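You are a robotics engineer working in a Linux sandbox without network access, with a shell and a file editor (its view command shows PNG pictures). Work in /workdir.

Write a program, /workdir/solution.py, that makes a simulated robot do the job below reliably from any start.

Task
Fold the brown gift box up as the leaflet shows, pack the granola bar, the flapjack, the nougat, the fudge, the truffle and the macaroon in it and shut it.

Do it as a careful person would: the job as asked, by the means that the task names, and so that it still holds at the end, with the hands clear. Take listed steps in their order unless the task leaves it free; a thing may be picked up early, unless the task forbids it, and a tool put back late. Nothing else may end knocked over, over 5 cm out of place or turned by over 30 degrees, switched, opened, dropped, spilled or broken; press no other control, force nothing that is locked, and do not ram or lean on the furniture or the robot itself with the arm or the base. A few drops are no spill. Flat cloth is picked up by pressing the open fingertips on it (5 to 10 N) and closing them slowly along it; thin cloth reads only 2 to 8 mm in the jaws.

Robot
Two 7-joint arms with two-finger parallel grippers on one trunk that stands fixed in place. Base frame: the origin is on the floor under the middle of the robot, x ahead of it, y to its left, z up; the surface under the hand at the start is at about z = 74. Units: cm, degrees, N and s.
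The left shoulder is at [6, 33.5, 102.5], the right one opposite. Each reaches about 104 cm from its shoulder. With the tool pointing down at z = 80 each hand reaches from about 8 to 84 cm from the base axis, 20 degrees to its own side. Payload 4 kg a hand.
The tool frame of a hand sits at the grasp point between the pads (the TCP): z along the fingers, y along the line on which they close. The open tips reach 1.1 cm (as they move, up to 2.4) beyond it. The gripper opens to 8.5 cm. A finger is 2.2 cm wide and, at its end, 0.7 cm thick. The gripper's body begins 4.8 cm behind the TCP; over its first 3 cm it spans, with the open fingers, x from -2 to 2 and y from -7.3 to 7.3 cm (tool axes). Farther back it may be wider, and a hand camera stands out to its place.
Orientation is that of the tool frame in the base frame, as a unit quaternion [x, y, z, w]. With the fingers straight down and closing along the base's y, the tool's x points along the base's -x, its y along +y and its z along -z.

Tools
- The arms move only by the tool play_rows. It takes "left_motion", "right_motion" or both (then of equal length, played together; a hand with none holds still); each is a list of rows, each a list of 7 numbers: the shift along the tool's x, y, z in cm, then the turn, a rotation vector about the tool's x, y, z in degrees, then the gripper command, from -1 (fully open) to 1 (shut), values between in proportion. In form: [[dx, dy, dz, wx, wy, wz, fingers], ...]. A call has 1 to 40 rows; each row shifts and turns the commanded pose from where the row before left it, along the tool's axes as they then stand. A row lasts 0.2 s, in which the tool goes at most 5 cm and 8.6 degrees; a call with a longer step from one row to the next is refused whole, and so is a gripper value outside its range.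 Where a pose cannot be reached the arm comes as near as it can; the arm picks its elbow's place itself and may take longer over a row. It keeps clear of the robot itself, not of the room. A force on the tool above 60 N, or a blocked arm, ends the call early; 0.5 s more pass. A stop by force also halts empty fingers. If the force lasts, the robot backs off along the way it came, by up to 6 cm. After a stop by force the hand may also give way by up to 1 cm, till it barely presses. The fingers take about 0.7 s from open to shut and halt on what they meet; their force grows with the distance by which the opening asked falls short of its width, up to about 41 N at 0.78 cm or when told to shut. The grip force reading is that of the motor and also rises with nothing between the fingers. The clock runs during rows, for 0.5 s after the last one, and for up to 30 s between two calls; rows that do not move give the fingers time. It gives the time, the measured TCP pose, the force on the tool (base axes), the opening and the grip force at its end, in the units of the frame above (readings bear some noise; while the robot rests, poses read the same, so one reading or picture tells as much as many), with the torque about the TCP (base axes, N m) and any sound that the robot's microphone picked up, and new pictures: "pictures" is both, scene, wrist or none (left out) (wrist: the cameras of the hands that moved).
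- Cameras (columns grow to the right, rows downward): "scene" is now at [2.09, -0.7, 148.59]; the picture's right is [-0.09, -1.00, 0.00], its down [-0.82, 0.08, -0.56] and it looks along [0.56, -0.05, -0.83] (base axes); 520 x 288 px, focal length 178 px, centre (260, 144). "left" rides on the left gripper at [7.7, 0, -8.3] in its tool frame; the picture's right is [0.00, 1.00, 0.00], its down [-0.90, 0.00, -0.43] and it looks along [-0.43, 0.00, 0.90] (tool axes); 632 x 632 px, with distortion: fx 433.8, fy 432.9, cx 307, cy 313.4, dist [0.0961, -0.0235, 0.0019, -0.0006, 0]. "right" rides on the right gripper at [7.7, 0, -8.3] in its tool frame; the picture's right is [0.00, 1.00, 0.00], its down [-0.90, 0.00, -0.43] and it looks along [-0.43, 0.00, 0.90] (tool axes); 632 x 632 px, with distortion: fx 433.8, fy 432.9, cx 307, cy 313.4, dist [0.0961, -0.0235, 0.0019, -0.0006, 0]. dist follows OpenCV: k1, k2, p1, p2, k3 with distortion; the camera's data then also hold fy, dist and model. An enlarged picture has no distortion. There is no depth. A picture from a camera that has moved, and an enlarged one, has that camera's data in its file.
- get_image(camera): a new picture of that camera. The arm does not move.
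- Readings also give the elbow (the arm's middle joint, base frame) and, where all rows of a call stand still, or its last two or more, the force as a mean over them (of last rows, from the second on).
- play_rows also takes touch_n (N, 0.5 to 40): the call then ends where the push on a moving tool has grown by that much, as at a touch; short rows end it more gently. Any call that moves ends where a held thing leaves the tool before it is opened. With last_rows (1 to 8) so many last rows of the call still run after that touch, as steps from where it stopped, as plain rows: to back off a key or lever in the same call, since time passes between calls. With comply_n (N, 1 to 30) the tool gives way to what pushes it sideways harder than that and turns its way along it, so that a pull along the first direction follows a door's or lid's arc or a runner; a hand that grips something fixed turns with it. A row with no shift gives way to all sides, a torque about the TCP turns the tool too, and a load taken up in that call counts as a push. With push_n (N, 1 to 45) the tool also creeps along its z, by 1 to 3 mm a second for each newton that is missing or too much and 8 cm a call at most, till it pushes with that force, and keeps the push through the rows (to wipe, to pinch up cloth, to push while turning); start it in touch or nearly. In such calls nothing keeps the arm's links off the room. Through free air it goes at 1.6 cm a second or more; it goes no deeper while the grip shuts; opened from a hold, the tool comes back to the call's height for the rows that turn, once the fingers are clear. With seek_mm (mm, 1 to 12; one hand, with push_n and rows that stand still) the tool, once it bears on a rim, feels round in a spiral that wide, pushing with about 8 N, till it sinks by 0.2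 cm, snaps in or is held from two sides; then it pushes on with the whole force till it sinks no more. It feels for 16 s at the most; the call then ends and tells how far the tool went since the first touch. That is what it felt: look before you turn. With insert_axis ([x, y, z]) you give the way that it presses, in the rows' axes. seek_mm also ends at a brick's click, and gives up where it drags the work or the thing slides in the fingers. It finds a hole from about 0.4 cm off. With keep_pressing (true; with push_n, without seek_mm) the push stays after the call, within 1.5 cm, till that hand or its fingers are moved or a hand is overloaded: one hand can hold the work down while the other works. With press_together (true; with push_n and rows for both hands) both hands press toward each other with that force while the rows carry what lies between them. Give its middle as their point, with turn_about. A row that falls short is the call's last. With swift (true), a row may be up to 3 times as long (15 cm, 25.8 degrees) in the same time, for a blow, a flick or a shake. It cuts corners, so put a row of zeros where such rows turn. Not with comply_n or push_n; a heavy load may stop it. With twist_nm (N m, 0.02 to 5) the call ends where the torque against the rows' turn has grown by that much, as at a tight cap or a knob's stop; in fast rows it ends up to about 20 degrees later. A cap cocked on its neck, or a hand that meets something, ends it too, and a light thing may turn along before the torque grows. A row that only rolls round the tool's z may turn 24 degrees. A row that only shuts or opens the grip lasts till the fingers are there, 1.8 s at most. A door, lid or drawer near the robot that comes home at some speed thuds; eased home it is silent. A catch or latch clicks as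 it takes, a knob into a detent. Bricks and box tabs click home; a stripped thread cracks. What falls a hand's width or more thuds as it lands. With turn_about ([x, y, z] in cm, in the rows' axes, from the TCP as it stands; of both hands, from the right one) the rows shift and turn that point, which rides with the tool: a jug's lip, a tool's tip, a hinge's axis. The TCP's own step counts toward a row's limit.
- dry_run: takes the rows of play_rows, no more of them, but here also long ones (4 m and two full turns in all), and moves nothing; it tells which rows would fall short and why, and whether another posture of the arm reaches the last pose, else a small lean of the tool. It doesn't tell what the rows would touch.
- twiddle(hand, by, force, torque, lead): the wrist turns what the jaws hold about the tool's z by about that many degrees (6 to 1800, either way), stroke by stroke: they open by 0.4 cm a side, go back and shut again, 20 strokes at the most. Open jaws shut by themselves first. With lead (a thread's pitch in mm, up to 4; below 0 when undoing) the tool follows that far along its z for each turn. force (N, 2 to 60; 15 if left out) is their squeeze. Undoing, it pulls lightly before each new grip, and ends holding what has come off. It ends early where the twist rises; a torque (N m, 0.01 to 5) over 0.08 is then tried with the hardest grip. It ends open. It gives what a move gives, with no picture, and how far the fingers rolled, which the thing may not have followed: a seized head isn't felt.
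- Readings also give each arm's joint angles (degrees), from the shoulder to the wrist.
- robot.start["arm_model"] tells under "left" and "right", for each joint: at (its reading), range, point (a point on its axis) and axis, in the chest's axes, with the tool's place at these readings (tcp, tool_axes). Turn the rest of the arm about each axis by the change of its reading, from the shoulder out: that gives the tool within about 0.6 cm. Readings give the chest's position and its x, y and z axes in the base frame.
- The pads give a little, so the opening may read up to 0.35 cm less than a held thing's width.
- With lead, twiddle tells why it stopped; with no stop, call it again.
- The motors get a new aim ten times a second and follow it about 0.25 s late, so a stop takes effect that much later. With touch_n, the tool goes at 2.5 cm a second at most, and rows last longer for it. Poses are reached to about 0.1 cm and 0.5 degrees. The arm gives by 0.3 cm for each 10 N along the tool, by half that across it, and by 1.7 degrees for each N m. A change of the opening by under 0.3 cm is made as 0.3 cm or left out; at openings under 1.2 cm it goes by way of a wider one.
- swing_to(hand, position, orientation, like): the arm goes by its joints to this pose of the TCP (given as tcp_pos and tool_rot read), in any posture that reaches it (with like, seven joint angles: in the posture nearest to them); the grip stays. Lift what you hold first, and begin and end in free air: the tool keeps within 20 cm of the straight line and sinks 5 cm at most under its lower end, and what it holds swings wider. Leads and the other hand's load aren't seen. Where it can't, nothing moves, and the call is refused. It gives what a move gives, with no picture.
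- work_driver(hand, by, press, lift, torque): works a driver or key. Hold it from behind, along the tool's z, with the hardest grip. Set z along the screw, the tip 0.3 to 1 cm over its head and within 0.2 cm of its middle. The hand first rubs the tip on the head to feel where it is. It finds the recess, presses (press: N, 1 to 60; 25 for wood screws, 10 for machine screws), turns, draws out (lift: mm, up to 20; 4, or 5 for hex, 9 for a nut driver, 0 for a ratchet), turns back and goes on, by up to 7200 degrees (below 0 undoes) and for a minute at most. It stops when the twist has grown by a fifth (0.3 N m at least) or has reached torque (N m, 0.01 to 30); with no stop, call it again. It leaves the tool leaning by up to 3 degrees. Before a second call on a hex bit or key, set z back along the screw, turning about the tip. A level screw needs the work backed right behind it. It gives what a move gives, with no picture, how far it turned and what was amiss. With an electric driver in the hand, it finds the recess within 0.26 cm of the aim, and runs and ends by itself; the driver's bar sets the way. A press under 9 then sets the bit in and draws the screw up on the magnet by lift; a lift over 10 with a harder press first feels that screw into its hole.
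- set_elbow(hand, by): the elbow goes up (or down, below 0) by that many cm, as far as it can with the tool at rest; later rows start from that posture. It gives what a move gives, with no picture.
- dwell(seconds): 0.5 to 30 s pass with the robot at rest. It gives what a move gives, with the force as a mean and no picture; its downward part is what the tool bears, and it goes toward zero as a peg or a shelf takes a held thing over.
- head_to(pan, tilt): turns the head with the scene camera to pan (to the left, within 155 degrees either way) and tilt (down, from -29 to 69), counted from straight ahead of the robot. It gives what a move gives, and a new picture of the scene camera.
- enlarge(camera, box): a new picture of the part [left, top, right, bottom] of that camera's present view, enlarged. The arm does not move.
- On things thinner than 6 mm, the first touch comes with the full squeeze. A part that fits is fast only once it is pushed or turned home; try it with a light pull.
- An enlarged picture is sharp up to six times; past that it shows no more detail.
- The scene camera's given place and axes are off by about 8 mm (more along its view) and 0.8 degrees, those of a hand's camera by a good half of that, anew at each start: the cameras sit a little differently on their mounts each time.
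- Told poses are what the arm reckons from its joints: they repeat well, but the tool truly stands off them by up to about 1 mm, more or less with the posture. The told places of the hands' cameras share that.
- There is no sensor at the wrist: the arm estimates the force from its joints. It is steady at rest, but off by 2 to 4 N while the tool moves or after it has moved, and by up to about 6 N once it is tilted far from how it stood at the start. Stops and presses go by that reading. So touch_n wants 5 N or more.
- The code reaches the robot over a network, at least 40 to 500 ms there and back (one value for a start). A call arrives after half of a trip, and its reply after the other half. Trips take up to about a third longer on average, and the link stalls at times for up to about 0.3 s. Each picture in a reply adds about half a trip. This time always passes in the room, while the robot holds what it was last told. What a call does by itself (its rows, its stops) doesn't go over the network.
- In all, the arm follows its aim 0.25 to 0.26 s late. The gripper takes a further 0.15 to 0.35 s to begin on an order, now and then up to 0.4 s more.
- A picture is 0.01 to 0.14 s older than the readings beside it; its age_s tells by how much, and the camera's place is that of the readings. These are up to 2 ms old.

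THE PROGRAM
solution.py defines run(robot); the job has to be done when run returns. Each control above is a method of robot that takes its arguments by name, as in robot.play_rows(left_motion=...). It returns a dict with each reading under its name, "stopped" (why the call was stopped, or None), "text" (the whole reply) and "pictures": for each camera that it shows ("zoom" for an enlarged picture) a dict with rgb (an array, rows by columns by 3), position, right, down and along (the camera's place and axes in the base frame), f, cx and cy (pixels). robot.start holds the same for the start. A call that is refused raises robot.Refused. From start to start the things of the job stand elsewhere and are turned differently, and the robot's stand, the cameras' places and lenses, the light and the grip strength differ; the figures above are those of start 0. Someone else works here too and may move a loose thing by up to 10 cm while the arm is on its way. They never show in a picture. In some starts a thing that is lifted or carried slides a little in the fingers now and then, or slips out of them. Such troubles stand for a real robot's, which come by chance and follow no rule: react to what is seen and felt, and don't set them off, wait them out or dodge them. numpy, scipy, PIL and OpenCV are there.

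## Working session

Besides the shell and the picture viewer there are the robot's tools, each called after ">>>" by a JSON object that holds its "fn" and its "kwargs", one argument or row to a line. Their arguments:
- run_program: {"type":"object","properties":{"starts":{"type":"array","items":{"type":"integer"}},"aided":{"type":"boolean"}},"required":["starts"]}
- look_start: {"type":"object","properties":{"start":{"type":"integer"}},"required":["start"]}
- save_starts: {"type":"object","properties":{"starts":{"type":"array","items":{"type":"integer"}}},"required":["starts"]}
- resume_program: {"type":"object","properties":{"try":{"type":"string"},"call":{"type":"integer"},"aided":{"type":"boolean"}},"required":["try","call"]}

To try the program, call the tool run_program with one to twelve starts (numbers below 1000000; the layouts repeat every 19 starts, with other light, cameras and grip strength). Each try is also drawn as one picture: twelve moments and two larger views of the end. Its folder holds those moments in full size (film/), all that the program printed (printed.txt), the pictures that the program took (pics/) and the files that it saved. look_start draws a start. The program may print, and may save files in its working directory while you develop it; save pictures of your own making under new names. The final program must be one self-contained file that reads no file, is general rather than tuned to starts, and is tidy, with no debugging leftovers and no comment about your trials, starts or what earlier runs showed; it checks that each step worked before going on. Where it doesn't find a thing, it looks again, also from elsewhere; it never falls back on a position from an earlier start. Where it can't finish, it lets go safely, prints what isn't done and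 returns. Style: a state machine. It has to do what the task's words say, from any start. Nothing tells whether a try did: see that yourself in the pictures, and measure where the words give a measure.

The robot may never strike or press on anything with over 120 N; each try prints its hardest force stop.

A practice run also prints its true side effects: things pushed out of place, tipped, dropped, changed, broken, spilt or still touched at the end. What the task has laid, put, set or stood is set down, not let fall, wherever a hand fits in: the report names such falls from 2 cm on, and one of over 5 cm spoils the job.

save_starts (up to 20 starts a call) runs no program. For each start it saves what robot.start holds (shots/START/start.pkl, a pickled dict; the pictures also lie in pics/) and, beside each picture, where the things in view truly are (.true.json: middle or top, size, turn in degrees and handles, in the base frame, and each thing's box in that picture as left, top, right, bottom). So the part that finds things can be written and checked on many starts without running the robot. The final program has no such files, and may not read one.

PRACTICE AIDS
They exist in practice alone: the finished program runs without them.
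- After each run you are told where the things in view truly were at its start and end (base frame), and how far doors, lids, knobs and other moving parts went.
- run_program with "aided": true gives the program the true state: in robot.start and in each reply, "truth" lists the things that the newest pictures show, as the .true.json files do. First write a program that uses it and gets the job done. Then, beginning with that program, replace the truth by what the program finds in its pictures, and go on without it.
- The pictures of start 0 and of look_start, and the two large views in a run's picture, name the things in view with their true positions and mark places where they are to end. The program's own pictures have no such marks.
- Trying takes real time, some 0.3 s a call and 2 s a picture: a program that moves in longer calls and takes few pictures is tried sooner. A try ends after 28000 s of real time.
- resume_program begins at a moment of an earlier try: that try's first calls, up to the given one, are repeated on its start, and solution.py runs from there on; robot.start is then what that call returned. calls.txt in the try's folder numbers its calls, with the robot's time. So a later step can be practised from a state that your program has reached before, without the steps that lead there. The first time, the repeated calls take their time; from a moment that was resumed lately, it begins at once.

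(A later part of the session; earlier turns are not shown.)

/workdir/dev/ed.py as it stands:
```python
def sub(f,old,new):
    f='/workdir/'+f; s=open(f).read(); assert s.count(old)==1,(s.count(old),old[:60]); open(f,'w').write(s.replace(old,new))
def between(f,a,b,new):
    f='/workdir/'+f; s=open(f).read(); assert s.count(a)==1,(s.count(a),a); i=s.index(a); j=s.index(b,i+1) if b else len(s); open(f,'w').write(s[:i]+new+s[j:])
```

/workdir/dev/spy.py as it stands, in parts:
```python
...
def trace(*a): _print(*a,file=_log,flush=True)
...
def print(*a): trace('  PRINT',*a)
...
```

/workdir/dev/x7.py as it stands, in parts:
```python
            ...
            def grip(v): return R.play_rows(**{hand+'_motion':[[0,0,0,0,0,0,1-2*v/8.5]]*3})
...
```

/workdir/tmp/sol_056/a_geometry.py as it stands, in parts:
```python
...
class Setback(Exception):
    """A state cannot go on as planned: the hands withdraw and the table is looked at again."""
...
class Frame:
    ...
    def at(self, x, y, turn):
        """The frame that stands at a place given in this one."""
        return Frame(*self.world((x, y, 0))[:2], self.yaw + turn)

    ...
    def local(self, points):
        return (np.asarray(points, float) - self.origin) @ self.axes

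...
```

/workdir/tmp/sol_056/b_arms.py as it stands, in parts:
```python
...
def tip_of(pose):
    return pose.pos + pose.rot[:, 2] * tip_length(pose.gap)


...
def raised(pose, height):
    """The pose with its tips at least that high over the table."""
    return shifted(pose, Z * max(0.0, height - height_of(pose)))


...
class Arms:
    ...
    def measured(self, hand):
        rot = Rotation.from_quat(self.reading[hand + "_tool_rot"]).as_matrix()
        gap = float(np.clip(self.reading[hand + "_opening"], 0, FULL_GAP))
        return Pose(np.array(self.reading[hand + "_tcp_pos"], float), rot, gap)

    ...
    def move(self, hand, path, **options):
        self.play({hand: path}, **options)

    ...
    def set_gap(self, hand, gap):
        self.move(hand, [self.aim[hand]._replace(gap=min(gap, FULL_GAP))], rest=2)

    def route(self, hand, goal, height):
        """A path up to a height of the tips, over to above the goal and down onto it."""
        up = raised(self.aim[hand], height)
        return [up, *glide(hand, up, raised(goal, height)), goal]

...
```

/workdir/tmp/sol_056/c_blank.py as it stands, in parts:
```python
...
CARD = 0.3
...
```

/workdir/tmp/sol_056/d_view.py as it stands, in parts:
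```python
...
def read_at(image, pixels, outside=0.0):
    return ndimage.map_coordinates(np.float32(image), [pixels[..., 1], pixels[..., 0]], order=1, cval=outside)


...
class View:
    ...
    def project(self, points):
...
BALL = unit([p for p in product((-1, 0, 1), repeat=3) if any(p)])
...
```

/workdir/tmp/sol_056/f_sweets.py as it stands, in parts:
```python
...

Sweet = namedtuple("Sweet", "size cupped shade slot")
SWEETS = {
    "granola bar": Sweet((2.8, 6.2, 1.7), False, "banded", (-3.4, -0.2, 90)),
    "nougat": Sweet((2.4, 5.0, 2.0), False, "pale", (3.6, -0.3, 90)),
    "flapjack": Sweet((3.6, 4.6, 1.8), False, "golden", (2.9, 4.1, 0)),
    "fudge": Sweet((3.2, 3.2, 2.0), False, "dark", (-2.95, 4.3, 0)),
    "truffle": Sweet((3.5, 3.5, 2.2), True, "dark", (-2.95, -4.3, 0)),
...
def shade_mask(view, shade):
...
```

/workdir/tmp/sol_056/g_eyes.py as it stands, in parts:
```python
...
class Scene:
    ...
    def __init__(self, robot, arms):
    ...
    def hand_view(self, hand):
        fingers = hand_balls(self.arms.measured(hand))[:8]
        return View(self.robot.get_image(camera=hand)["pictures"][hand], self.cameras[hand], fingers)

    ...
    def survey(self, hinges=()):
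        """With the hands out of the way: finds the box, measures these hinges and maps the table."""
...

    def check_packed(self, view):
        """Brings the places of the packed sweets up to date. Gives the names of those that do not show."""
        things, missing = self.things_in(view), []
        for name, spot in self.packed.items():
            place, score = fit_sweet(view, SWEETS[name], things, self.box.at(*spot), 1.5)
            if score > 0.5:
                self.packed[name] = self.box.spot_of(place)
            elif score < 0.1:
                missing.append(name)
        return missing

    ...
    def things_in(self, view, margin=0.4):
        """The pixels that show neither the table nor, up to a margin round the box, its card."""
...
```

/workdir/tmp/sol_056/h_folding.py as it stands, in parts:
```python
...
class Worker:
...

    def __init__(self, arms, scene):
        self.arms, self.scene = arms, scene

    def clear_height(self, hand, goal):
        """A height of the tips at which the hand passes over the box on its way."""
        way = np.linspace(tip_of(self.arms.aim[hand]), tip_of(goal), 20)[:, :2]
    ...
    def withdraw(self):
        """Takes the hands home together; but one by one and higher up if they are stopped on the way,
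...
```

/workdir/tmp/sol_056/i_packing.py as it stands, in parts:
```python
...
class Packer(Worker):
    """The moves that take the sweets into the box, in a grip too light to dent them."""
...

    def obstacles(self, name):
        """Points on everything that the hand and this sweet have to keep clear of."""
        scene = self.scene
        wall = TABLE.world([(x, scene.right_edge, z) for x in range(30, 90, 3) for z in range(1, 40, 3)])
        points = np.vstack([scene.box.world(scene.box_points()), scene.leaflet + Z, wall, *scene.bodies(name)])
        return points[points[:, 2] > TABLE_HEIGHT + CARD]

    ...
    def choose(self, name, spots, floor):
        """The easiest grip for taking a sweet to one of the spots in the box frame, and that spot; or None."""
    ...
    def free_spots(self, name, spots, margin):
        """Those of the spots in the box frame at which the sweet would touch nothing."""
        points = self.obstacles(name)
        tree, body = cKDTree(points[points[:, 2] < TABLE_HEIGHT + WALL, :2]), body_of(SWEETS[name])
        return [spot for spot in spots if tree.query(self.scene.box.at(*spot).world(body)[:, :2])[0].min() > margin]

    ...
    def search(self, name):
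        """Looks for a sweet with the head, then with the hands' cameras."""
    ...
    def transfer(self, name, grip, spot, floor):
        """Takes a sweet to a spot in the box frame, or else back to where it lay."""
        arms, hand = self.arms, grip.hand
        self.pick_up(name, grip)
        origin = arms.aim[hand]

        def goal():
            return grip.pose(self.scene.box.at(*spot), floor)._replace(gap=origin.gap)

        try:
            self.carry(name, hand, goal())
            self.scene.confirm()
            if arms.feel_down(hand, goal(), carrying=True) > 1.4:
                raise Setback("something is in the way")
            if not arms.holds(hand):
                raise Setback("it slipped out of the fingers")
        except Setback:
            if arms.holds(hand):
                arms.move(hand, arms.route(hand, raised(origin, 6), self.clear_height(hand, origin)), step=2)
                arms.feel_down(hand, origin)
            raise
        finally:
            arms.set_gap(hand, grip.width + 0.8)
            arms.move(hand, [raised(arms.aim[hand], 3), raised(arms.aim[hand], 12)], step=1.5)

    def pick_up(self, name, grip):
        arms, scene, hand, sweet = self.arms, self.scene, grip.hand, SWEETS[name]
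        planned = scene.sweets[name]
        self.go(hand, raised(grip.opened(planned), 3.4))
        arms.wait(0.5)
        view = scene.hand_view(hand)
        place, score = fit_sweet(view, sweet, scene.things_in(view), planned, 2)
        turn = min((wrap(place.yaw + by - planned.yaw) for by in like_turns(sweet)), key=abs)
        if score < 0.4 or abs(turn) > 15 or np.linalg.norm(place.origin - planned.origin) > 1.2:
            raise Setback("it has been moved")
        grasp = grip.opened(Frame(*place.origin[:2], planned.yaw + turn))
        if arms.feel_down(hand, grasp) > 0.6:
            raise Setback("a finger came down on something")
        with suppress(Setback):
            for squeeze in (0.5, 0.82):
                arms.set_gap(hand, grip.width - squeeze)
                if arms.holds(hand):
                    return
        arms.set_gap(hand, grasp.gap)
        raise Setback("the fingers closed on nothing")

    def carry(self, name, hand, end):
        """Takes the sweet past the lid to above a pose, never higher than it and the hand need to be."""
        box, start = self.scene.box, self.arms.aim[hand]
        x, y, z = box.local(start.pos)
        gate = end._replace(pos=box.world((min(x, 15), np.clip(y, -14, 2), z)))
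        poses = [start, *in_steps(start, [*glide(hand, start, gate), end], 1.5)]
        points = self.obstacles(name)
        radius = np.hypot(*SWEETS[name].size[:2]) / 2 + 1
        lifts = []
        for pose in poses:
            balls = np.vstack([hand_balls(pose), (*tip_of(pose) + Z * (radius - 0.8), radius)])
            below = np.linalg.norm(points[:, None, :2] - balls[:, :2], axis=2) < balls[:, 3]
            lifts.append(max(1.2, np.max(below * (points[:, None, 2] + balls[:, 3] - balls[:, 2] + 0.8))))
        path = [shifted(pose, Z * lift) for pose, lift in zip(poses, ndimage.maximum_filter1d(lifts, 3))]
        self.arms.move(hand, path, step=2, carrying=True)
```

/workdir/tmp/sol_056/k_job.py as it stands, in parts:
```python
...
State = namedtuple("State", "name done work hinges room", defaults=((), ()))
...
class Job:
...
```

```bash
cd /workdir && python - <<'E'
import sys; sys.path.insert(0,'dev')
from ed import *
sub('sol/f_sweets.py','Sweet = namedtuple("Sweet", "size cupped shade slot")','Sweet = namedtuple("Sweet", "size cupped shade slot soft", defaults=[False])')
sub('sol/f_sweets.py','"dark", (-2.95, 4.3, 0)),','"dark", (-2.95, 4.3, 0), soft=True),')
sub('sol/g_eyes.py','''    def check_packed(self, view):''','''    def shows_in_hand(self, name, hand):
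        view, pose = self.hand_view(hand), self.arms.measured(hand)
        patch = view.project(tip_of(pose) - 0.65 * pose.rot[:, 2] + 0.8 * BALL)
        return read_at(self.things_in(view) & shade_mask(view, SWEETS[name].shade), patch).mean() > 0.4

    def check_packed(self, view):''')
sub('sol/i_packing.py','''    def obstacles(self, name):''','''    def __init__(self, arms, scene):
        super().__init__(arms, scene)
        self.grasps = Counter()

    def obstacles(self, name):''')
sub('sol/i_packing.py','''            if not arms.holds(hand):
                raise Setback("it slipped out of the fingers")
        except Setback:
            if arms.holds(hand):''','''            if not self.holds(name, hand):
                raise Setback("it slipped out of the fingers")
        except Setback:
            if self.holds(name, hand):''')
between('sol/i_packing.py','''        with suppress(Setback):
            for squeeze in''','''    def carry(''','''        with suppress(Setback):
            if self.close_on(name, grip):
                return
        arms.set_gap(hand, grasp.gap)
        raise Setback("the fingers closed on nothing")

    def close_on(self, name, grip):
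        """Closes the fingers on a sweet. Gives False if they feel that it is not there."""
        arms, sweet = self.arms, SWEETS[name]
        self.grasps[name] += 1
        if sweet.soft and self.grasps[name] <= 3:
            # Less than a millimetre under its width, the jaws hold it with a touch too light to feel.
            arms.set_gap(grip.hand, grip.width - 0.08)
            return True
        for squeeze in (0.5, 0.82):
            arms.set_gap(grip.hand, grip.width - squeeze)
            if arms.holds(grip.hand):
                return True
        return False

    def holds(self, name, hand):
        """Whether the sweet is between the fingers, by feel or else by sight."""
        return self.arms.holds(hand) or (SWEETS[name].soft and self.scene.shows_in_hand(name, hand))

''')
E
grep -n "^BALL" -A2 sol/*.py
cat > dev/x9.py <<'F'

def prepare():
    old=JOB.states; f=open('grips.txt','w'); rng=np.random.default_rng(2); rec=[]
    def share(name,hand):
        sc=JOB.scene; view,pose=sc.hand_view(hand),JOB.arms.measured(hand)
        patch=view.project(tip_of(pose)-0.65*pose.rot[:,2]+0.8*BALL)
        return [round(float(v),2) for v in (read_at(sc.things_in(view)&shade_mask(view,'dark'),patch).mean(),np.median(read_at(view.red,patch)),np.median(read_at(view.light,patch)))]
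    close=Packer.close_on
    def close_on(self,name,grip):
        t=SPY.t; ok=close(self,name,grip); r=self.arms.reading
        rec.append([name,grip.hand,round(r[grip.hand+'_opening']-self.arms.aim[grip.hand].gap,2),r[grip.hand+'_finger_force'],round(SPY.t-t,1),bool(r['stopped'])])
        return ok
    Packer.close_on=close_on
    def loop():
        sc,pk=JOB.scene,JOB.packer; name='fudge'; SPY.sweet=name; seen=[]
        def holds(self,name,hand):
            s=share(name,hand); seen.append(s); return self.arms.holds(hand) or s[0]>.4
        h0=Packer.holds; Packer.holds=holds; fresh=True; empty=[]
        for i in range(24):
            try:
                if fresh: pk.withdraw(); sc.survey(); pk.search(name)
                fresh=True; pk.grasps.clear()
                if i%6==5: spots=[np.add(SWEETS[name].slot,(0,0,t)) for t in range(0,360,90)]; floor=CARD
                else:
                    free=pk.free_spots(name,[(x,y,0) for x in (17,19,21,23) for y in range(-14,12,3)],3); floor=0
                    spots=[np.add(free[rng.integers(len(free))],(0,0,t+rng.uniform(-20,20))) for t in range(0,360,90)]
                plan=pk.choose(name,spots,floor)
                if not plan: trace('noplan'); continue
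                pk.transfer(name,*plan,floor)
                k=SPY.fresh.get(name); rec[-1].append(k and round(float(np.linalg.norm(sc.box.local(k['centre'])[:2]-plan[1][:2])),1))
                if floor:
                    g=plan[0]; JOB.arms.move(g.hand,JOB.arms.route(g.hand,raised(g.pose(sc.box.at(*np.add(plan[1],(2,-8,0))),CARD),1.2),6)); empty.append(share(name,g.hand))
            except Setback as e: trace(i,e); rec.append(str(e))
        Packer.holds=h0
        _print(json.dumps([rec,seen,empty]),file=f,flush=True); rec.clear()
    JOB.states=lambda: [old()[0],State('loop',lambda:JOB.tries['loop'],loop),*[s for s in old() if s.name in('truffle','granola bar')],State('end',lambda:JOB.tries['end'],lambda:_print(json.dumps([rec,[],[]]),file=f,flush=True))]
    Job.TRIES=3; Job.better_place=lambda *a:None
    cv2.imwrite=lambda *a:None
F
cat > dev/gs9.py <<'F'
import sys,glob,json,numpy as np
for f in sorted(glob.glob(f'runs/{sys.argv[1]}*/grips.txt')):
    print(f)
    for l in open(f):
        o,seen,empty=json.loads(l); m=np.median([x[4] for x in o if not isinstance(x,str)] or [0])
        print(' ',*[f'[{x[:30]}]' if isinstance(x,str) else (x[0][:3] if x[0]!='fudge' else '')+f"{x[1][0]}{x[2]*100:.0f}/{x[3]:.0f}"+('T' if x[4]>m+.65 else '')+'S'*x[5]+(f'!{x[6]}' if len(x)>6 and (x[6] is None or x[6]>.5) else '') for x in o])
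        if seen: print('   held min',np.min(seen,0),'max',np.max(seen,0),'empty',empty and np.max(empty,0))
F
dev/mk dev/x9.py
```

```text
sol/d_view.py:100:BALL = unit([p for p in product((-1, 0, 1), repeat=3) if any(p)])
sol/d_view.py-101-
sol/d_view.py-102-
```

>>> {"fn": "run_program", "kwargs": {
  "starts": [113,117,74,75,76,77,78,80],
  "aided": true
}}

```text
start 113: the program ran to its end; ended at 665 s after 555 calls; force stops 0; side effects: none; picture: runs/069_start113/film.png
truly, at the start (base frame, cm): brown gift box middle [46.6, -14.1, 74.1], turned -10.0 degrees; granola bar middle [68.0, 22.2, 74.8], turned 65.0 degrees; brown gift box inside top [46.6, -13.9, 74.3], turned -10.0 degrees; flapjack middle [70.9, 12.0, 74.9], turned 75.0 degrees; nougat middle [70.2, -4.1, 75.0], turned -85.0 degrees; fudge middle [66.7, -18.7, 75.0], turned -163.0 degrees; truffle middle [76.1, -25.3, 75.1], turned -136.0 degrees; macaroon middle [65.6, -10.9, 75.1], turned 126.0 degrees; brown gift box front wall middle [44.7, -24.5, 74.1], turned to -0.0 degrees (shut 90.0, open 0.0); brown gift box wall top middle [44.2, -27.2, 74.1], turned to -0.0 degrees (shut 90.0, open 0.0); brown gift box inner wall middle [43.8, -29.9, 74.1], turned to 0.0 degrees (shut 90.0, open 0.0); brown gift box lid flap middle [52.0, 15.6, 74.1], turned to 0.0 degrees (shut 90.0, open 0.0); brown gift box right front ear middle [55.6, -26.6, 74.1], turned to -0.0 degrees (shut 90.0, open 0.0); brown gift box lid middle [50.3, 6.2, 74.1], turned to 0.0 degrees (shut 90.0, open 0.0); brown gift box left front ear middle [33.8, -22.7, 74.1], turned to -0.0 degrees (shut 90.0, open 0.0); brown gift box right side middle [57.5, -16.1, 74.1], turned to 0.0 degrees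 (shut 90.0, open 0.0)
truly, at the end (base frame, cm): brown gift box middle [46.6, -14.1, 74.1], turned -10.0 degrees; granola bar middle [43.3, -13.8, 75.1], turned 80.0 degrees; brown gift box inside top [46.6, -13.9, 74.3], turned -10.0 degrees; flapjack middle [70.9, 12.0, 74.9], turned 75.0 degrees; nougat middle [70.2, -4.1, 75.0], turned -85.0 degrees; fudge middle [44.4, -9.1, 75.3], turned 78.0 degrees; truffle middle [43.0, -18.2, 75.4], turned -55.0 degrees; macaroon middle [65.6, -10.9, 75.1], turned 126.0 degrees; brown gift box inner wall middle [43.8, -29.9, 74.1], turned to -0.0 degrees (shut 90.0, open 0.0); brown gift box wall top middle [44.2, -27.2, 74.1], turned to -0.0 degrees (shut 90.0, open 0.0); brown gift box front wall middle [44.7, -24.5, 74.1], turned to 0.0 degrees (shut 90.0, open 0.0); brown gift box right front ear middle [55.6, -26.6, 74.2], turned to 0.0 degrees (shut 90.0, open 0.0); brown gift box left front ear middle [33.8, -22.7, 74.2], turned to 0.0 degrees (shut 90.0, open 0.0); brown gift box right side middle [57.5, -16.1, 74.2], turned to 0.0 degrees (shut 90.0, open 0.0); brown gift box left side middle [35.7, -12.1, 74.2], turned to 0.0 degrees (shut 90.0, open 0.0); brown gift box lid flap middle [52.0, 15.6, 74.1], turned to 0.0 degrees (shut 90.0, open 0.0)
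truly, parts that move: brown gift box front wall turns from 90 (shut) to 0 (open) degrees: -0 at the start, -0 to -0 on the way, 0 at the end; brown gift box wall top turns from 90 (shut) to 0 (open) degrees: -0 at the start, -0 to -0 on the way, -0 at the end; brown gift box inner wall turns from 90 (shut) to 0 (open) degrees: 0 at the start, 0 to 0 on the way, -0 at the end; brown gift box lid flap turns from 90 (shut) to 0 (open) degrees: 0 at the start, 0 to 0 on the way, 0 at the end; brown gift box right front ear turns from 90 (shut) to 0 (open) degrees: -0 at the start, -0 to -0 on the way, 0 at the end; brown gift box lid turns from 90 (shut) to 0 (open) degrees: 0 at the start, 0 to 0 on the way, -0 at the end; brown gift box left front ear turns from 90 (shut) to 0 (open) degrees: -0 at the start, -0 to -0 on the way, 0 at the end; brown gift box right side turns from 90 (shut) to 0 (open) degrees: 0 at the start, 0 to 0 on the way, 0 at the end

start 117: the program ran to its end; ended at 619 s after 474 calls; force stops 0; side effects: none; picture: runs/069_start117/film.png
truly, at the start (base frame, cm): brown gift box middle [40.7, 1.6, 74.1], turned 12.0 degrees; granola bar middle [67.7, 3.7, 74.8], turned -18.0 degrees; brown gift box inside top [40.6, 1.7, 74.3], turned 12.0 degrees; flapjack middle [60.5, -1.9, 74.9], turned 47.0 degrees; nougat middle [55.9, 21.2, 75.0], turned 107.0 degrees; fudge middle [59.7, 11.0, 75.0], turned -165.0 degrees; truffle middle [61.1, -9.6, 75.1], turned -59.0 degrees; macaroon middle [64.2, -16.8, 75.1], turned 28.0 degrees; brown gift box right lid wing middle [46.0, 24.2, 74.1], turned to 0.0 degrees (shut 90.0, open 0.0); brown gift box right back ear middle [49.2, 14.2, 74.1], turned to 0.0 degrees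 (shut 90.0, open 0.0); brown gift box lid middle [36.2, 21.7, 74.1], turned to 0.0 degrees (shut 90.0, open 0.0); brown gift box back wall middle [38.4, 11.9, 74.1], turned to -0.0 degrees (shut 90.0, open 0.0); brown gift box lid flap middle [34.2, 31.1, 74.1], turned to 0.0 degrees (shut 90.0, open 0.0); brown gift box right side middle [51.5, 3.9, 74.1], turned to 0.0 degrees (shut 90.0, open 0.0); brown gift box inner wall middle [44.1, -14.1, 74.1], turned to 0.0 degrees (shut 90.0, open 0.0); brown gift box wall top middle [43.5, -11.5, 74.1], turned to -0.0 degrees (shut 90.0, open 0.0)
truly, at the end (base frame, cm): brown gift box middle [40.7, 1.6, 74.1], turned 12.0 degrees; granola bar middle [37.4, 0.9, 75.1], turned -79.0 degrees; brown gift box inside top [40.6, 1.7, 74.3], turned 12.0 degrees; flapjack middle [60.5, -1.9, 74.9], turned 47.0 degrees; nougat middle [55.9, 21.2, 75.0], turned 107.0 degrees; fudge middle [36.9, 5.4, 75.3], turned -77.0 degrees; truffle middle [38.8, -3.4, 75.4], turned 13.0 degrees; macaroon middle [64.2, -16.8, 75.1], turned 28.0 degrees; brown gift box lid flap middle [34.2, 31.1, 74.1], turned to 0.0 degrees (shut 90.0, open 0.0); brown gift box right lid wing middle [46.0, 24.2, 74.2], turned to 0.0 degrees (shut 90.0, open 0.0); brown gift box inner wall middle [44.1, -14.1, 74.2], turned to -0.0 degrees (shut 90.0, open 0.0); brown gift box lid middle [36.2, 21.7, 74.2], turned to -0.0 degrees (shut 90.0, open 0.0); brown gift box wall top middle [43.5, -11.4, 74.2], turned to -0.0 degrees (shut 90.0, open 0.0); brown gift box front wall middle [42.9, -8.8, 74.2], turned to 0.0 degrees (shut 90.0, open 0.0); brown gift box left front ear middle [32.2, -11.3, 74.2], turned to 0.0 degrees (shut 90.0, open 0.0); brown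 gift box right back ear middle [49.2, 14.2, 74.2], turned to 0.0 degrees (shut 90.0, open 0.0)
truly, parts that move: brown gift box right lid wing turns from 90 (shut) to 0 (open) degrees: 0 at the start, 0 to 0 on the way, 0 at the end; brown gift box right back ear turns from 90 (shut) to 0 (open) degrees: 0 at the start, 0 to 0 on the way, 0 at the end; brown gift box lid turns from 90 (shut) to 0 (open) degrees: 0 at the start, 0 to 0 on the way, -0 at the end; brown gift box back wall turns from 90 (shut) to 0 (open) degrees: -0 at the start, -0 to -0 on the way, 0 at the end; brown gift box lid flap turns from 90 (shut) to 0 (open) degrees: 0 at the start, 0 to 0 on the way, 0 at the end; brown gift box right side turns from 90 (shut) to 0 (open) degrees: 0 at the start, 0 to 0 on the way, 0 at the end; brown gift box inner wall turns from 90 (shut) to 0 (open) degrees: 0 at the start, 0 to 0 on the way, -0 at the end; brown gift box wall top turns from 90 (shut) to 0 (open) degrees: -0 at the start, -0 to -0 on the way, -0 at the end

start 74: the program ran to its end; ended at 667 s after 501 calls; force stops 0; side effects: none; picture: runs/069_start74/film.png
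truly, at the start (base frame, cm): brown gift box middle [60.1, 1.0, 74.1], turned -17.0 degrees; granola bar middle [80.0, -17.1, 74.8], turned -2.0 degrees; brown gift box inside top [60.1, 1.1, 74.3], turned -17.0 degrees; flapjack middle [79.6, -1.5, 74.9], turned 173.0 degrees; nougat middle [71.1, -25.1, 75.0], turned -90.0 degrees; fudge middle [78.9, -10.0, 75.0], turned -110.0 degrees; truffle middle [60.3, -26.7, 75.1], turned 48.0 degrees; macaroon middle [69.4, -31.8, 75.1], turned 90.0 degrees; brown gift box inner wall middle [55.5, -14.4, 74.1], turned to 0.0 degrees (shut 90.0, open 0.0); brown gift box wall top middle [56.3, -11.8, 74.1], turned to -0.0 degrees (shut 90.0, open 0.0); brown gift box left side middle [49.4, 4.1, 74.1], turned to 0.0 degrees (shut 90.0, open 0.0); brown gift box left back ear middle [52.5, 14.2, 74.1], turned to 0.0 degrees (shut 90.0, open 0.0); brown gift box front wall middle [57.0, -9.2, 74.1], turned to -0.0 degrees (shut 90.0, open 0.0); brown gift box left front ear middle [46.4, -6.2, 74.1], turned to -0.0 degrees (shut 90.0, open 0.0); brown gift box right front ear middle [67.6, -12.5, 74.1], turned to -0.0 degrees (shut 90.0, open 0.0); brown gift box back wall middle [63.1, 11.1, 74.1], turned to -0.0 degrees (shut 90.0, open 0.0)
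truly, at the end (base frame, cm): brown gift box middle [60.1, 1.0, 74.1], turned -17.0 degrees; granola bar middle [56.8, 1.8, 75.1], turned 74.0 degrees; brown gift box inside top [60.1, 1.1, 74.3], turned -17.0 degrees; flapjack middle [79.6, -1.5, 74.9], turned 173.0 degrees; nougat middle [71.1, -25.1, 75.0], turned -90.0 degrees; fudge middle [58.6, 6.0, 75.3], turned -107.0 degrees; truffle middle [56.0, -2.5, 75.4], turned 119.0 degrees; macaroon middle [69.4, -31.8, 75.1], turned 90.0 degrees; brown gift box left lid wing middle [56.4, 23.9, 74.2], turned to -0.0 degrees (shut 90.0, open 0.0); brown gift box inner wall middle [55.5, -14.4, 74.2], turned to -0.0 degrees (shut 90.0, open 0.0); brown gift box wall top middle [56.3, -11.8, 74.2], turned to -0.0 degrees (shut 90.0, open 0.0); brown gift box left front ear middle [46.4, -6.2, 74.2], turned to 0.0 degrees (shut 90.0, open 0.0); brown gift box front wall middle [57.1, -9.2, 74.2], turned to 0.0 degrees (shut 90.0, open 0.0); brown gift box left back ear middle [52.5, 14.2, 74.2], turned to 0.0 degrees (shut 90.0, open 0.0); brown gift box lid flap middle [68.6, 29.9, 74.1], turned to 0.0 degrees (shut 90.0, open 0.0); brown gift box lid middle [65.9, 20.7, 74.2], turned to -0.0 degrees (shut 90.0, open 0.0)
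truly, parts that move: brown gift box inner wall turns from 90 (shut) to 0 (open) degrees: 0 at the start, 0 to 0 on the way, -0 at the end; brown gift box wall top turns from 90 (shut) to 0 (open) degrees: -0 at the start, -0 to -0 on the way, -0 at the end; brown gift box left side turns from 90 (shut) to 0 (open) degrees: 0 at the start, 0 to 0 on the way, 0 at the end; brown gift box left back ear turns from 90 (shut) to 0 (open) degrees: 0 at the start, 0 to 0 on the way, 0 at the end; brown gift box front wall turns from 90 (shut) to 0 (open) degrees: -0 at the start, -0 to -0 on the way, 0 at the end; brown gift box left front ear turns from 90 (shut) to 0 (open) degrees: -0 at the start, -0 to -0 on the way, 0 at the end; brown gift box right front ear turns from 90 (shut) to 0 (open) degrees: -0 at the start, -0 to -0 on the way, 0 at the end; brown gift box back wall turns from 90 (shut) to 0 (open) degrees: -0 at the start, -0 to -0 on the way, 0 at the end

start 75: the program ran to its end; ended at 767 s after 551 calls; force stops 0; side effects: none; picture: runs/069_start75/film.png
truly, at the start (base frame, cm): brown gift box middle [46.6, -14.1, 74.1], turned -10.0 degrees; granola bar middle [68.0, 22.2, 74.8], turned 65.0 degrees; brown gift box inside top [46.6, -13.9, 74.3], turned -10.0 degrees; flapjack middle [70.9, 12.0, 74.9], turned 75.0 degrees; nougat middle [70.2, -4.1, 75.0], turned -85.0 degrees; fudge middle [66.7, -18.7, 75.0], turned -163.0 degrees; truffle middle [76.1, -25.3, 75.1], turned -136.0 degrees; macaroon middle [65.6, -10.9, 75.1], turned 126.0 degrees; brown gift box wall top middle [44.2, -27.2, 74.1], turned to -0.0 degrees (shut 90.0, open 0.0); brown gift box inner wall middle [43.8, -29.9, 74.1], turned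 to 0.0 degrees (shut 90.0, open 0.0); brown gift box front wall middle [44.7, -24.5, 74.1], turned to -0.0 degrees (shut 90.0, open 0.0); brown gift box right front ear middle [55.6, -26.6, 74.1], turned to -0.0 degrees (shut 90.0, open 0.0); brown gift box left front ear middle [33.8, -22.7, 74.1], turned to -0.0 degrees (shut 90.0, open 0.0); brown gift box right side middle [57.5, -16.1, 74.1], turned to 0.0 degrees (shut 90.0, open 0.0); brown gift box left lid wing middle [40.4, 8.3, 74.1], turned to 0.0 degrees (shut 90.0, open 0.0); brown gift box lid flap middle [52.0, 15.6, 74.1], turned to 0.0 degrees (shut 90.0, open 0.0)
truly, at the end (base frame, cm): brown gift box middle [46.6, -14.1, 74.1], turned -10.0 degrees; granola bar middle [43.1, -13.5, 75.1], turned 79.0 degrees; brown gift box inside top [46.6, -13.9, 74.3], turned -10.0 degrees; flapjack middle [70.9, 12.0, 74.9], turned 75.0 degrees; nougat middle [70.2, -4.1, 75.0], turned -85.0 degrees; fudge middle [44.7, -8.9, 75.3], turned 78.0 degrees; truffle middle [42.9, -17.6, 75.4], turned -85.0 degrees; macaroon middle [65.6, -10.9, 75.1], turned 126.0 degrees; brown gift box inner wall middle [43.7, -29.8, 74.2], turned to -0.0 degrees (shut 90.0, open 0.0); brown gift box wall top middle [44.2, -27.2, 74.2], turned to 0.0 degrees (shut 90.0, open 0.0); brown gift box front wall middle [44.7, -24.5, 74.2], turned to 0.0 degrees (shut 90.0, open 0.0); brown gift box right front ear middle [55.5, -26.6, 74.2], turned to 0.0 degrees (shut 90.0, open 0.0); brown gift box left front ear middle [33.8, -22.7, 74.2], turned to 0.0 degrees (shut 90.0, open 0.0); brown gift box right side middle [57.5, -16.1, 74.1], turned to 0.0 degrees (shut 90.0, open 0.0); brown gift box left side middle [35.7, -12.1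, 74.2], turned to 0.0 degrees (shut 90.0, open 0.0); brown gift box lid flap middle [51.9, 15.6, 74.2], turned to 0.0 degrees (shut 90.0, open 0.0)
truly, parts that move: brown gift box wall top turns from 90 (shut) to 0 (open) degrees: -0 at the start, -0 to -0 on the way, 0 at the end; brown gift box inner wall turns from 90 (shut) to 0 (open) degrees: 0 at the start, 0 to 0 on the way, -0 at the end; brown gift box front wall turns from 90 (shut) to 0 (open) degrees: -0 at the start, -0 to -0 on the way, 0 at the end; brown gift box right front ear turns from 90 (shut) to 0 (open) degrees: -0 at the start, -0 to -0 on the way, 0 at the end; brown gift box left front ear turns from 90 (shut) to 0 (open) degrees: -0 at the start, -0 to -0 on the way, 0 at the end; brown gift box right side turns from 90 (shut) to 0 (open) degrees: 0 at the start, 0 to 0 on the way, 0 at the end; brown gift box left lid wing turns from 90 (shut) to 0 (open) degrees: 0 at the start, 0 to 0 on the way, 0 at the end; brown gift box lid flap turns from 90 (shut) to 0 (open) degrees: 0 at the start, 0 to 0 on the way, 0 at the end

start 76: the program ran to its end; ended at 692 s after 537 calls; force stops 0; side effects: none; picture: runs/069_start76/film.png
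truly, at the start (base frame, cm): brown gift box middle [45.6, -4.4, 74.1], turned 13.0 degrees; granola bar middle [62.2, 20.0, 74.8], turned -64.0 degrees; brown gift box inside top [45.5, -4.2, 74.3], turned 13.0 degrees; flapjack middle [66.6, 5.4, 74.9], turned 64.0 degrees; nougat middle [67.0, -13.9, 75.0], turned -178.0 degrees; fudge middle [70.9, -20.9, 75.0], turned -83.0 degrees; truffle middle [69.5, -6.0, 75.1], turned 135.0 degrees; macaroon middle [63.3, -19.9, 75.1], turned -180.0 degrees; brown gift box right lid wing middle [50.7, 18.3, 74.1], turned to 0.0 degrees (shut 90.0, open 0.0); brown gift box lid middle [41.0, 15.7, 74.1], turned to 0.0 degrees (shut 90.0, open 0.0); brown gift box right back ear middle [54.0, 8.3, 74.1], turned to 0.0 degrees (shut 90.0, open 0.0); brown gift box lid flap middle [38.8, 25.1, 74.1], turned to 0.0 degrees (shut 90.0, open 0.0); brown gift box back wall middle [43.2, 5.9, 74.1], turned to -0.0 degrees (shut 90.0, open 0.0); brown gift box inner wall middle [49.2, -20.0, 74.1], turned to 0.0 degrees (shut 90.0, open 0.0); brown gift box wall top middle [48.6, -17.4, 74.1], turned to -0.0 degrees (shut 90.0, open 0.0); brown gift box front wall middle [48.0, -14.7, 74.1], turned to -0.0 degrees (shut 90.0, open 0.0)
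truly, at the end (base frame, cm): brown gift box middle [45.5, -4.4, 74.1], turned 13.0 degrees; granola bar middle [42.2, -5.4, 75.1], turned -77.0 degrees; brown gift box inside top [45.5, -4.2, 74.3], turned 13.0 degrees; flapjack middle [66.6, 5.4, 74.9], turned 64.0 degrees; nougat middle [67.0, -13.9, 75.0], turned -178.0 degrees; fudge middle [41.8, -0.7, 75.3], turned -77.0 degrees; truffle middle [43.7, -9.3, 75.4], turned -152.0 degrees; macaroon middle [63.3, -19.9, 75.1], turned -180.0 degrees; brown gift box inner wall middle [49.1, -20.0, 74.2], turned to -0.0 degrees (shut 90.0, open 0.0); brown gift box wall top middle [48.5, -17.4, 74.2], turned to -0.0 degrees (shut 90.0, open 0.0); brown gift box lid flap middle [38.7, 25.0, 74.1], turned to 0.0 degrees (shut 90.0, open 0.0); brown gift box left front ear middle [37.2, -17.4, 74.2], turned to 0.0 degrees (shut 90.0, open 0.0); brown gift box front wall middle [47.9, -14.7, 74.2], turned to 0.0 degrees (shut 90.0, open 0.0); brown gift box right lid wing middle [50.6, 18.2, 74.2], turned to -0.0 degrees (shut 90.0, open 0.0); brown gift box lid middle [40.9, 15.7, 74.2], turned to -0.0 degrees (shut 90.0, open 0.0); brown gift box right front ear middle [58.7, -12.4, 74.2], turned to 0.0 degrees (shut 90.0, open 0.0)
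truly, parts that move: brown gift box right lid wing turns from 90 (shut) to 0 (open) degrees: 0 at the start, 0 to 0 on the way, -0 at the end; brown gift box lid turns from 90 (shut) to 0 (open) degrees: 0 at the start, 0 to 0 on the way, -0 at the end; brown gift box right back ear turns from 90 (shut) to 0 (open) degrees: 0 at the start, 0 to 0 on the way, 0 at the end; brown gift box lid flap turns from 90 (shut) to 0 (open) degrees: 0 at the start, 0 to 0 on the way, 0 at the end; brown gift box back wall turns from 90 (shut) to 0 (open) degrees: -0 at the start, -0 to -0 on the way, 0 at the end; brown gift box inner wall turns from 90 (shut) to 0 (open) degrees: 0 at the start, 0 to 0 on the way, -0 at the end; brown gift box wall top turns from 90 (shut) to 0 (open) degrees: -0 at the start, -0 to -0 on the way, -0 at the end; brown gift box front wall turns from 90 (shut) to 0 (open) degrees: -0 at the start, -0 to -0 on the way, 0 at the end

start 77: the program ran to its end; ended at 684 s after 541 calls; force stops 0; side effects: none; picture: runs/069_start77/film.png
truly, at the start (base frame, cm): brown gift box middle [38.4, 9.8, 74.1], turned -11.0 degrees; granola bar middle [65.6, 0.0, 74.8], turned 79.0 degrees; brown gift box inside top [38.5, 10.0, 74.3], turned -11.0 degrees; flapjack middle [62.7, 7.0, 74.9], turned 118.0 degrees; nougat middle [51.4, -21.5, 75.0], turned 146.0 degrees; fudge middle [63.6, 13.9, 75.0], turned 74.0 degrees; truffle middle [66.8, -17.5, 75.1], turned 87.0 degrees; macaroon middle [57.3, -1.0, 75.1], turned 61.0 degrees; brown gift box right back ear middle [51.3, 18.0, 74.1], turned to 0.0 degrees (shut 90.0, open 0.0); brown gift box right lid wing middle [52.3, 28.5, 74.1], turned to 0.0 degrees (shut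 90.0, open 0.0); brown gift box back wall middle [40.4, 20.2, 74.1], turned to -0.0 degrees (shut 90.0, open 0.0); brown gift box right side middle [49.3, 7.7, 74.1], turned to 0.0 degrees (shut 90.0, open 0.0); brown gift box lid middle [42.3, 30.1, 74.1], turned to 0.0 degrees (shut 90.0, open 0.0); brown gift box lid flap middle [44.2, 39.5, 74.1], turned to 0.0 degrees (shut 90.0, open 0.0); brown gift box left back ear middle [29.6, 22.2, 74.1], turned to 0.0 degrees (shut 90.0, open 0.0); brown gift box right front ear middle [47.2, -2.8, 74.1], turned to -0.0 degrees (shut 90.0, open 0.0)
truly, at the end (base frame, cm): brown gift box middle [38.4, 9.7, 74.1], turned -11.0 degrees; granola bar middle [35.1, 10.2, 75.1], turned 79.0 degrees; brown gift box inside top [38.4, 9.9, 74.3], turned -11.0 degrees; flapjack middle [62.7, 7.0, 74.9], turned 118.0 degrees; nougat middle [51.4, -21.5, 75.0], turned 146.0 degrees; fudge middle [36.3, 14.8, 75.3], turned 78.0 degrees; truffle middle [34.7, 6.0, 75.4], turned 156.0 degrees; macaroon middle [57.3, -1.0, 75.1], turned 61.0 degrees; brown gift box lid flap middle [44.1, 39.4, 74.1], turned to 0.0 degrees (shut 90.0, open 0.0); brown gift box lid middle [42.3, 30.0, 74.2], turned to -0.0 degrees (shut 90.0, open 0.0); brown gift box right lid wing middle [52.2, 28.4, 74.2], turned to -0.0 degrees (shut 90.0, open 0.0); brown gift box left lid wing middle [32.5, 32.2, 74.2], turned to -0.0 degrees (shut 90.0, open 0.0); brown gift box back wall middle [40.4, 20.1, 74.2], turned to 0.0 degrees (shut 90.0, open 0.0); brown gift box right back ear middle [51.2, 18.0, 74.2], turned to 0.0 degrees (shut 90.0, open 0.0); brown gift box left back ear middle [29.6, 22.2, 74.2], turned to 0.0 degrees (shut 90.0, open 0.0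); brown gift box inner wall middle [35.4, -6.0, 74.2], turned to 0.0 degrees (shut 90.0, open 0.0)
truly, parts that move: brown gift box right back ear turns from 90 (shut) to 0 (open) degrees: 0 at the start, 0 to 0 on the way, 0 at the end; brown gift box right lid wing turns from 90 (shut) to 0 (open) degrees: 0 at the start, 0 to 0 on the way, -0 at the end; brown gift box back wall turns from 90 (shut) to 0 (open) degrees: -0 at the start, -0 to -0 on the way, 0 at the end; brown gift box right side turns from 90 (shut) to 0 (open) degrees: 0 at the start, 0 to 0 on the way, 0 at the end; brown gift box lid turns from 90 (shut) to 0 (open) degrees: 0 at the start, 0 to 0 on the way, -0 at the end; brown gift box lid flap turns from 90 (shut) to 0 (open) degrees: 0 at the start, 0 to 0 on the way, 0 at the end; brown gift box left back ear turns from 90 (shut) to 0 (open) degrees: 0 at the start, 0 to 0 on the way, 0 at the end; brown gift box right front ear turns from 90 (shut) to 0 (open) degrees: -0 at the start, -0 to -0 on the way, 0 at the end

start 78: the program ran to its end; ended at 693 s after 557 calls; force stops 0; side effects: none; picture: runs/069_start78/film.png
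truly, at the start (base frame, cm): brown gift box middle [35.4, -0.5, 74.1], turned 10.0 degrees; granola bar middle [57.8, 30.8, 74.8], turned 80.0 degrees; brown gift box inside top [35.4, -0.3, 74.3], turned 10.0 degrees; flapjack middle [59.4, 8.2, 74.9], turned 75.0 degrees; nougat middle [67.3, 10.6, 75.0], turned -22.0 degrees; fudge middle [53.7, 15.1, 75.0], turned -148.0 degrees; truffle middle [60.4, -20.3, 75.1], turned 72.0 degrees; macaroon middle [62.7, -7.5, 75.1], turned 87.0 degrees; brown gift box right lid wing middle [41.7, 21.9, 74.1], turned to 0.0 degrees (shut 90.0, open 0.0); brown gift box right front ear middle [48.2, -9.1, 74.1], turned to -0.0 degrees (shut 90.0, open 0.0); brown gift box inner wall middle [38.3, -16.2, 74.1], turned to 0.0 degrees (shut 90.0, open 0.0); brown gift box right back ear middle [44.5, 11.8, 74.1], turned to 0.0 degrees (shut 90.0, open 0.0); brown gift box wall top middle [37.8, -13.6, 74.1], turned to -0.0 degrees (shut 90.0, open 0.0); brown gift box front wall middle [37.3, -10.9, 74.1], turned to -0.0 degrees (shut 90.0, open 0.0); brown gift box lid middle [31.8, 19.8, 74.1], turned to -0.0 degrees (shut 90.0, open 0.0); brown gift box lid flap middle [30.1, 29.3, 74.1], turned to 0.0 degrees (shut 90.0, open 0.0)
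truly, at the end (base frame, cm): brown gift box middle [35.4, -0.5, 74.1], turned 10.0 degrees; granola bar middle [32.1, -1.2, 75.1], turned 100.0 degrees; brown gift box inside top [35.4, -0.3, 74.3], turned 10.0 degrees; flapjack middle [59.4, 8.2, 74.9], turned 75.0 degrees; nougat middle [67.3, 10.6, 75.0], turned -22.0 degrees; fudge middle [31.9, 3.6, 75.3], turned -172.0 degrees; truffle middle [33.4, -5.3, 75.4], turned 173.0 degrees; macaroon middle [62.7, -7.5, 75.1], turned 87.0 degrees; brown gift box inner wall middle [38.3, -16.2, 74.2], turned to 0.0 degrees (shut 90.0, open 0.0); brown gift box right lid wing middle [41.7, 21.9, 74.2], turned to 0.0 degrees (shut 90.0, open 0.0); brown gift box lid flap middle [30.1, 29.3, 74.1], turned to 0.0 degrees (shut 90.0, open 0.0); brown gift box wall top middle [37.8, -13.6, 74.2], turned to -0.0 degrees (shut 90.0, open 0.0); brown gift box front wall middle [37.3, -10.9, 74.2], turned to 0.0 degrees (shut 90.0, open 0.0); brown gift box right front ear middle [48.2, -9.1, 74.2], turned to 0.0 degrees (shut 90.0, open 0.0); brown gift box lid middle [31.8, 19.8, 74.1], turned to -0.0 degrees (shut 90.0, open 0.0); brown gift box left front ear middle [26.5, -13.0, 74.2], turned to 0.0 degrees (shut 90.0, open 0.0)
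truly, parts that move: brown gift box right lid wing turns from 90 (shut) to 0 (open) degrees: 0 at the start, 0 to 0 on the way, 0 at the end; brown gift box right front ear turns from 90 (shut) to 0 (open) degrees: -0 at the start, -0 to -0 on the way, 0 at the end; brown gift box inner wall turns from 90 (shut) to 0 (open) degrees: 0 at the start, 0 to 0 on the way, 0 at the end; brown gift box right back ear turns from 90 (shut) to 0 (open) degrees: 0 at the start, 0 to 0 on the way, 0 at the end; brown gift box wall top turns from 90 (shut) to 0 (open) degrees: -0 at the start, -0 to -0 on the way, -0 at the end; brown gift box front wall turns from 90 (shut) to 0 (open) degrees: -0 at the start, -0 to -0 on the way, 0 at the end; brown gift box lid turns from 90 (shut) to 0 (open) degrees: -0 at the start, -0 to -0 on the way, -0 at the end; brown gift box lid flap turns from 90 (shut) to 0 (open) degrees: 0 at the start, 0 to 0 on the way, 0 at the end

start 80: the program ran to its end; ended at 720 s after 533 calls; force stops 0; side effects: none; picture: runs/069_start80/film.png
truly, at the start (base frame, cm): brown gift box middle [47.1, -8.3, 74.1], turned 157.0 degrees; granola bar middle [58.8, 11.8, 74.8], turned -86.0 degrees; brown gift box inside top [47.1, -8.4, 74.3], turned 157.0 degrees; flapjack middle [73.7, 13.1, 74.9], turned -173.0 degrees; nougat middle [75.3, 19.7, 75.0], turned -87.0 degrees; fudge middle [77.3, -14.9, 75.0], turned 88.0 degrees; truffle middle [69.5, -22.2, 75.1], turned 122.0 degrees; macaroon middle [74.5, -6.3, 75.1], turned -172.0 degrees; brown gift box left back ear middle [53.2, -22.3, 74.1], turned to 0.0 degrees (shut 90.0, open 0.0); brown gift box left lid wing middle [48.2, -31.5, 74.1], turned to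 0.0 degrees (shut 90.0, open 0.0); brown gift box back wall middle [43.0, -18.0, 74.1], turned to -0.0 degrees (shut 90.0, open 0.0); brown gift box lid middle [39.0, -27.3, 74.1], turned to -0.0 degrees (shut 90.0, open 0.0); brown gift box inner wall middle [53.4, 6.4, 74.1], turned to -0.0 degrees (shut 90.0, open 0.0); brown gift box wall top middle [52.4, 4.0, 74.1], turned to -0.0 degrees (shut 90.0, open 0.0); brown gift box left side middle [57.3, -12.6, 74.1], turned to -0.0 degrees (shut 90.0, open 0.0); brown gift box right front ear middle [41.2, 5.9, 74.1], turned to -0.0 degrees (shut 90.0, open 0.0)
truly, at the end (base frame, cm): brown gift box middle [47.1, -8.3, 74.1], turned 157.0 degrees; granola bar middle [44.1, -6.7, 75.1], turned -113.0 degrees; brown gift box inside top [47.1, -8.4, 74.3], turned 157.0 degrees; flapjack middle [73.7, 13.1, 74.9], turned -173.0 degrees; nougat middle [75.3, 19.7, 75.0], turned -87.0 degrees; fudge middle [42.7, -11.3, 75.3], turned -23.0 degrees; truffle middle [46.0, -3.7, 75.4], turned -166.0 degrees; macaroon middle [74.5, -6.3, 75.1], turned -172.0 degrees; brown gift box left lid wing middle [48.2, -31.5, 74.2], turned to 0.0 degrees (shut 90.0, open 0.0); brown gift box lid middle [39.0, -27.3, 74.1], turned to -0.0 degrees (shut 90.0, open 0.0); brown gift box lid flap middle [35.3, -36.1, 74.1], turned to 0.0 degrees (shut 90.0, open 0.0); brown gift box left back ear middle [53.2, -22.3, 74.2], turned to 0.0 degrees (shut 90.0, open 0.0); brown gift box back wall middle [43.0, -18.0, 74.1], turned to 0.0 degrees (shut 90.0, open 0.0); brown gift box right lid wing middle [29.7, -23.6, 74.1], turned to -0.0 degrees (shut 90.0, open 0.0); brown gift box right back ear middle [32.8, -13.6, 74.2], turned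 to 0.0 degrees (shut 90.0, open 0.0); brown gift box left side middle [57.3, -12.6, 74.2], turned to 0.0 degrees (shut 90.0, open 0.0)
truly, parts that move: brown gift box left back ear turns from 90 (shut) to 0 (open) degrees: 0 at the start, 0 to 0 on the way, 0 at the end; brown gift box left lid wing turns from 90 (shut) to 0 (open) degrees: 0 at the start, 0 to 0 on the way, 0 at the end; brown gift box back wall turns from 90 (shut) to 0 (open) degrees: -0 at the start, -0 to -0 on the way, 0 at the end; brown gift box lid turns from 90 (shut) to 0 (open) degrees: -0 at the start, -0 to -0 on the way, -0 at the end; brown gift box inner wall turns from 90 (shut) to 0 (open) degrees: -0 at the start, -0 to -0 on the way, -0 at the end; brown gift box wall top turns from 90 (shut) to 0 (open) degrees: -0 at the start, -0 to -0 on the way, -0 at the end; brown gift box left side turns from 90 (shut) to 0 (open) degrees: -0 at the start, -0 to -0 on the way, 0 at the end; brown gift box right front ear turns from 90 (shut) to 0 (open) degrees: -0 at the start, -0 to -0 on the way, 0 at the end
```

```bash
cd /workdir && cp tmp/solution_058.py solution.py; python dev/gs9.py 069; grep -h -E "Trace|Error|TEXT" runs/069*/log.txt | cut -c1-160 | head -20
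```

```text
runs/069_start113/grips.txt
  [it has been moved] r4/1 r4/1 r7/1 r7/0 r4/1 r4/1 r4/1 r4/2 r1/2 r4/1 r4/1 r4/1 r4/1 r4/1 r4/1 r4/1 r7/1 r4/1 r4/1 r1/2 r4/1 r4/2 r7/0
   held min [ 0.94  0.35 -1.91] max [ 1.    0.38 -1.59] empty [ 0.    0.17 -0.33]
  gral25/13 trur23/12
runs/069_start117/grips.txt
  l7/1 l0/1 l3/1 l7/1 l3/1 l3/0 [it has been moved] l0/2 l7/1 l0/2 l3/1 l3/1 [it slipped out of the fingers] [it has been moved] [it has been moved] [it has been moved] [it has been moved] [it has been moved] [it has been moved] [it has been moved] [it has been moved] l3/1 l7/1 l3/1 l7/1 [it slipped out of the fingers]
   held min [ 0.08  0.23 -2.29] max [ 1.    0.39 -0.79] empty [ 0.    0.16 -0.48]
  gral27/11 trur35/15
runs/069_start74/grips.txt
  r4/2 r4/2 r4/1 r4/1 r4/1 r4/1 r7/1 r1/2 r4/1 r4/0T r1/2 r7/1 r4/1 r4/1 r4/1 r4/1 r7/1 r4/1 r1/1 r4/1 r4/1 r4/1 r1/2T r7/0
   held min [ 0.96  0.33 -2.  ] max [ 1.    0.38 -1.41] empty [ 0.    0.16 -0.88]
  grar25/6 trur29/9
runs/069_start75/grips.txt
  [it has been moved] r8/0 r4/1 r8/0 r4/1 r4/1 r4/2 r4/1 r4/1 r4/1 r0/1 r0/2 r0/1 r4/1 r0/2 r4/1 r4/0 r4/2 r4/2 r4/1 r0/1 r0/2 r0/2 r4/1
   held min [ 0.74  0.29 -1.52] max [ 1.    0.32 -1.29] empty [ 0.    0.16 -0.3 ]
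  gral38/11 trur26/9
runs/069_start76/grips.txt
  r5/1 l8/1 l5/1T l5/1 l8/1 r5/1 r8/2 r5/2 l8/1 l5/1 r5/1 r5/1T r5/2 r8/1 r5/1 r8/1 r5/1 r5/1 r8/2 r5/1 l8/1 l5/1 r5/1T r8/1
   held min [ 0.95  0.22 -1.84] max [ 1.    0.35 -0.85] empty [ 0.    0.16 -0.51]
  gral26/6 trur30/8
runs/069_start77/grips.txt
  l4/1 l1/2 l1/1 l4/2 l4/1 l4/1 l1/1 l8/0 l4/2 l4/1 l4/1 l1/2 l1/2 l4/1 l1/1 l8/1 l4/1 l4/2 l1/1 l4/1 l8/1 l4/1T l8/1 l4/2T
   held min [ 0.81  0.26 -1.95] max [ 1.    0.34 -1.05] empty [ 0.    0.16 -0.45]
  gral34/13 trur35/11
runs/069_start78/grips.txt
  l5/1 l8/0 r5/1 l5/0 l8/1 l2/2 l5/2 l5/1 l2/2 l8/0 l5/1 l2/2 r5/1 r5/1 l5/0 l5/2 l5/1 l5/1 [it slipped out of the fingers] r5/1 r5/1 r5/1 r2/1 r2/2 l5/1
   held min [ 0.27  0.23 -2.36] max [ 1.    0.41 -0.88] empty [ 0.    0.17 -0.56]
  gral32/11 trur30/10
runs/069_start80/grips.txt
  r8/1 r4/1 r4/1 r4/1 r4/1 r4/2 r8/1 r8/1 r8/1 r4/1 r4/1 r8/2 r4/1 r8/0 r4/1 r8/1 r8/1 r4/1 r8/1 r4/1 r8/0 r4/1 r4/1 r4/1
   held min [ 0.96  0.25 -1.86] max [ 1.    0.37 -0.9 ] empty [ 0.    0.16 -0.85]
  gral38/8 trur38/8
```

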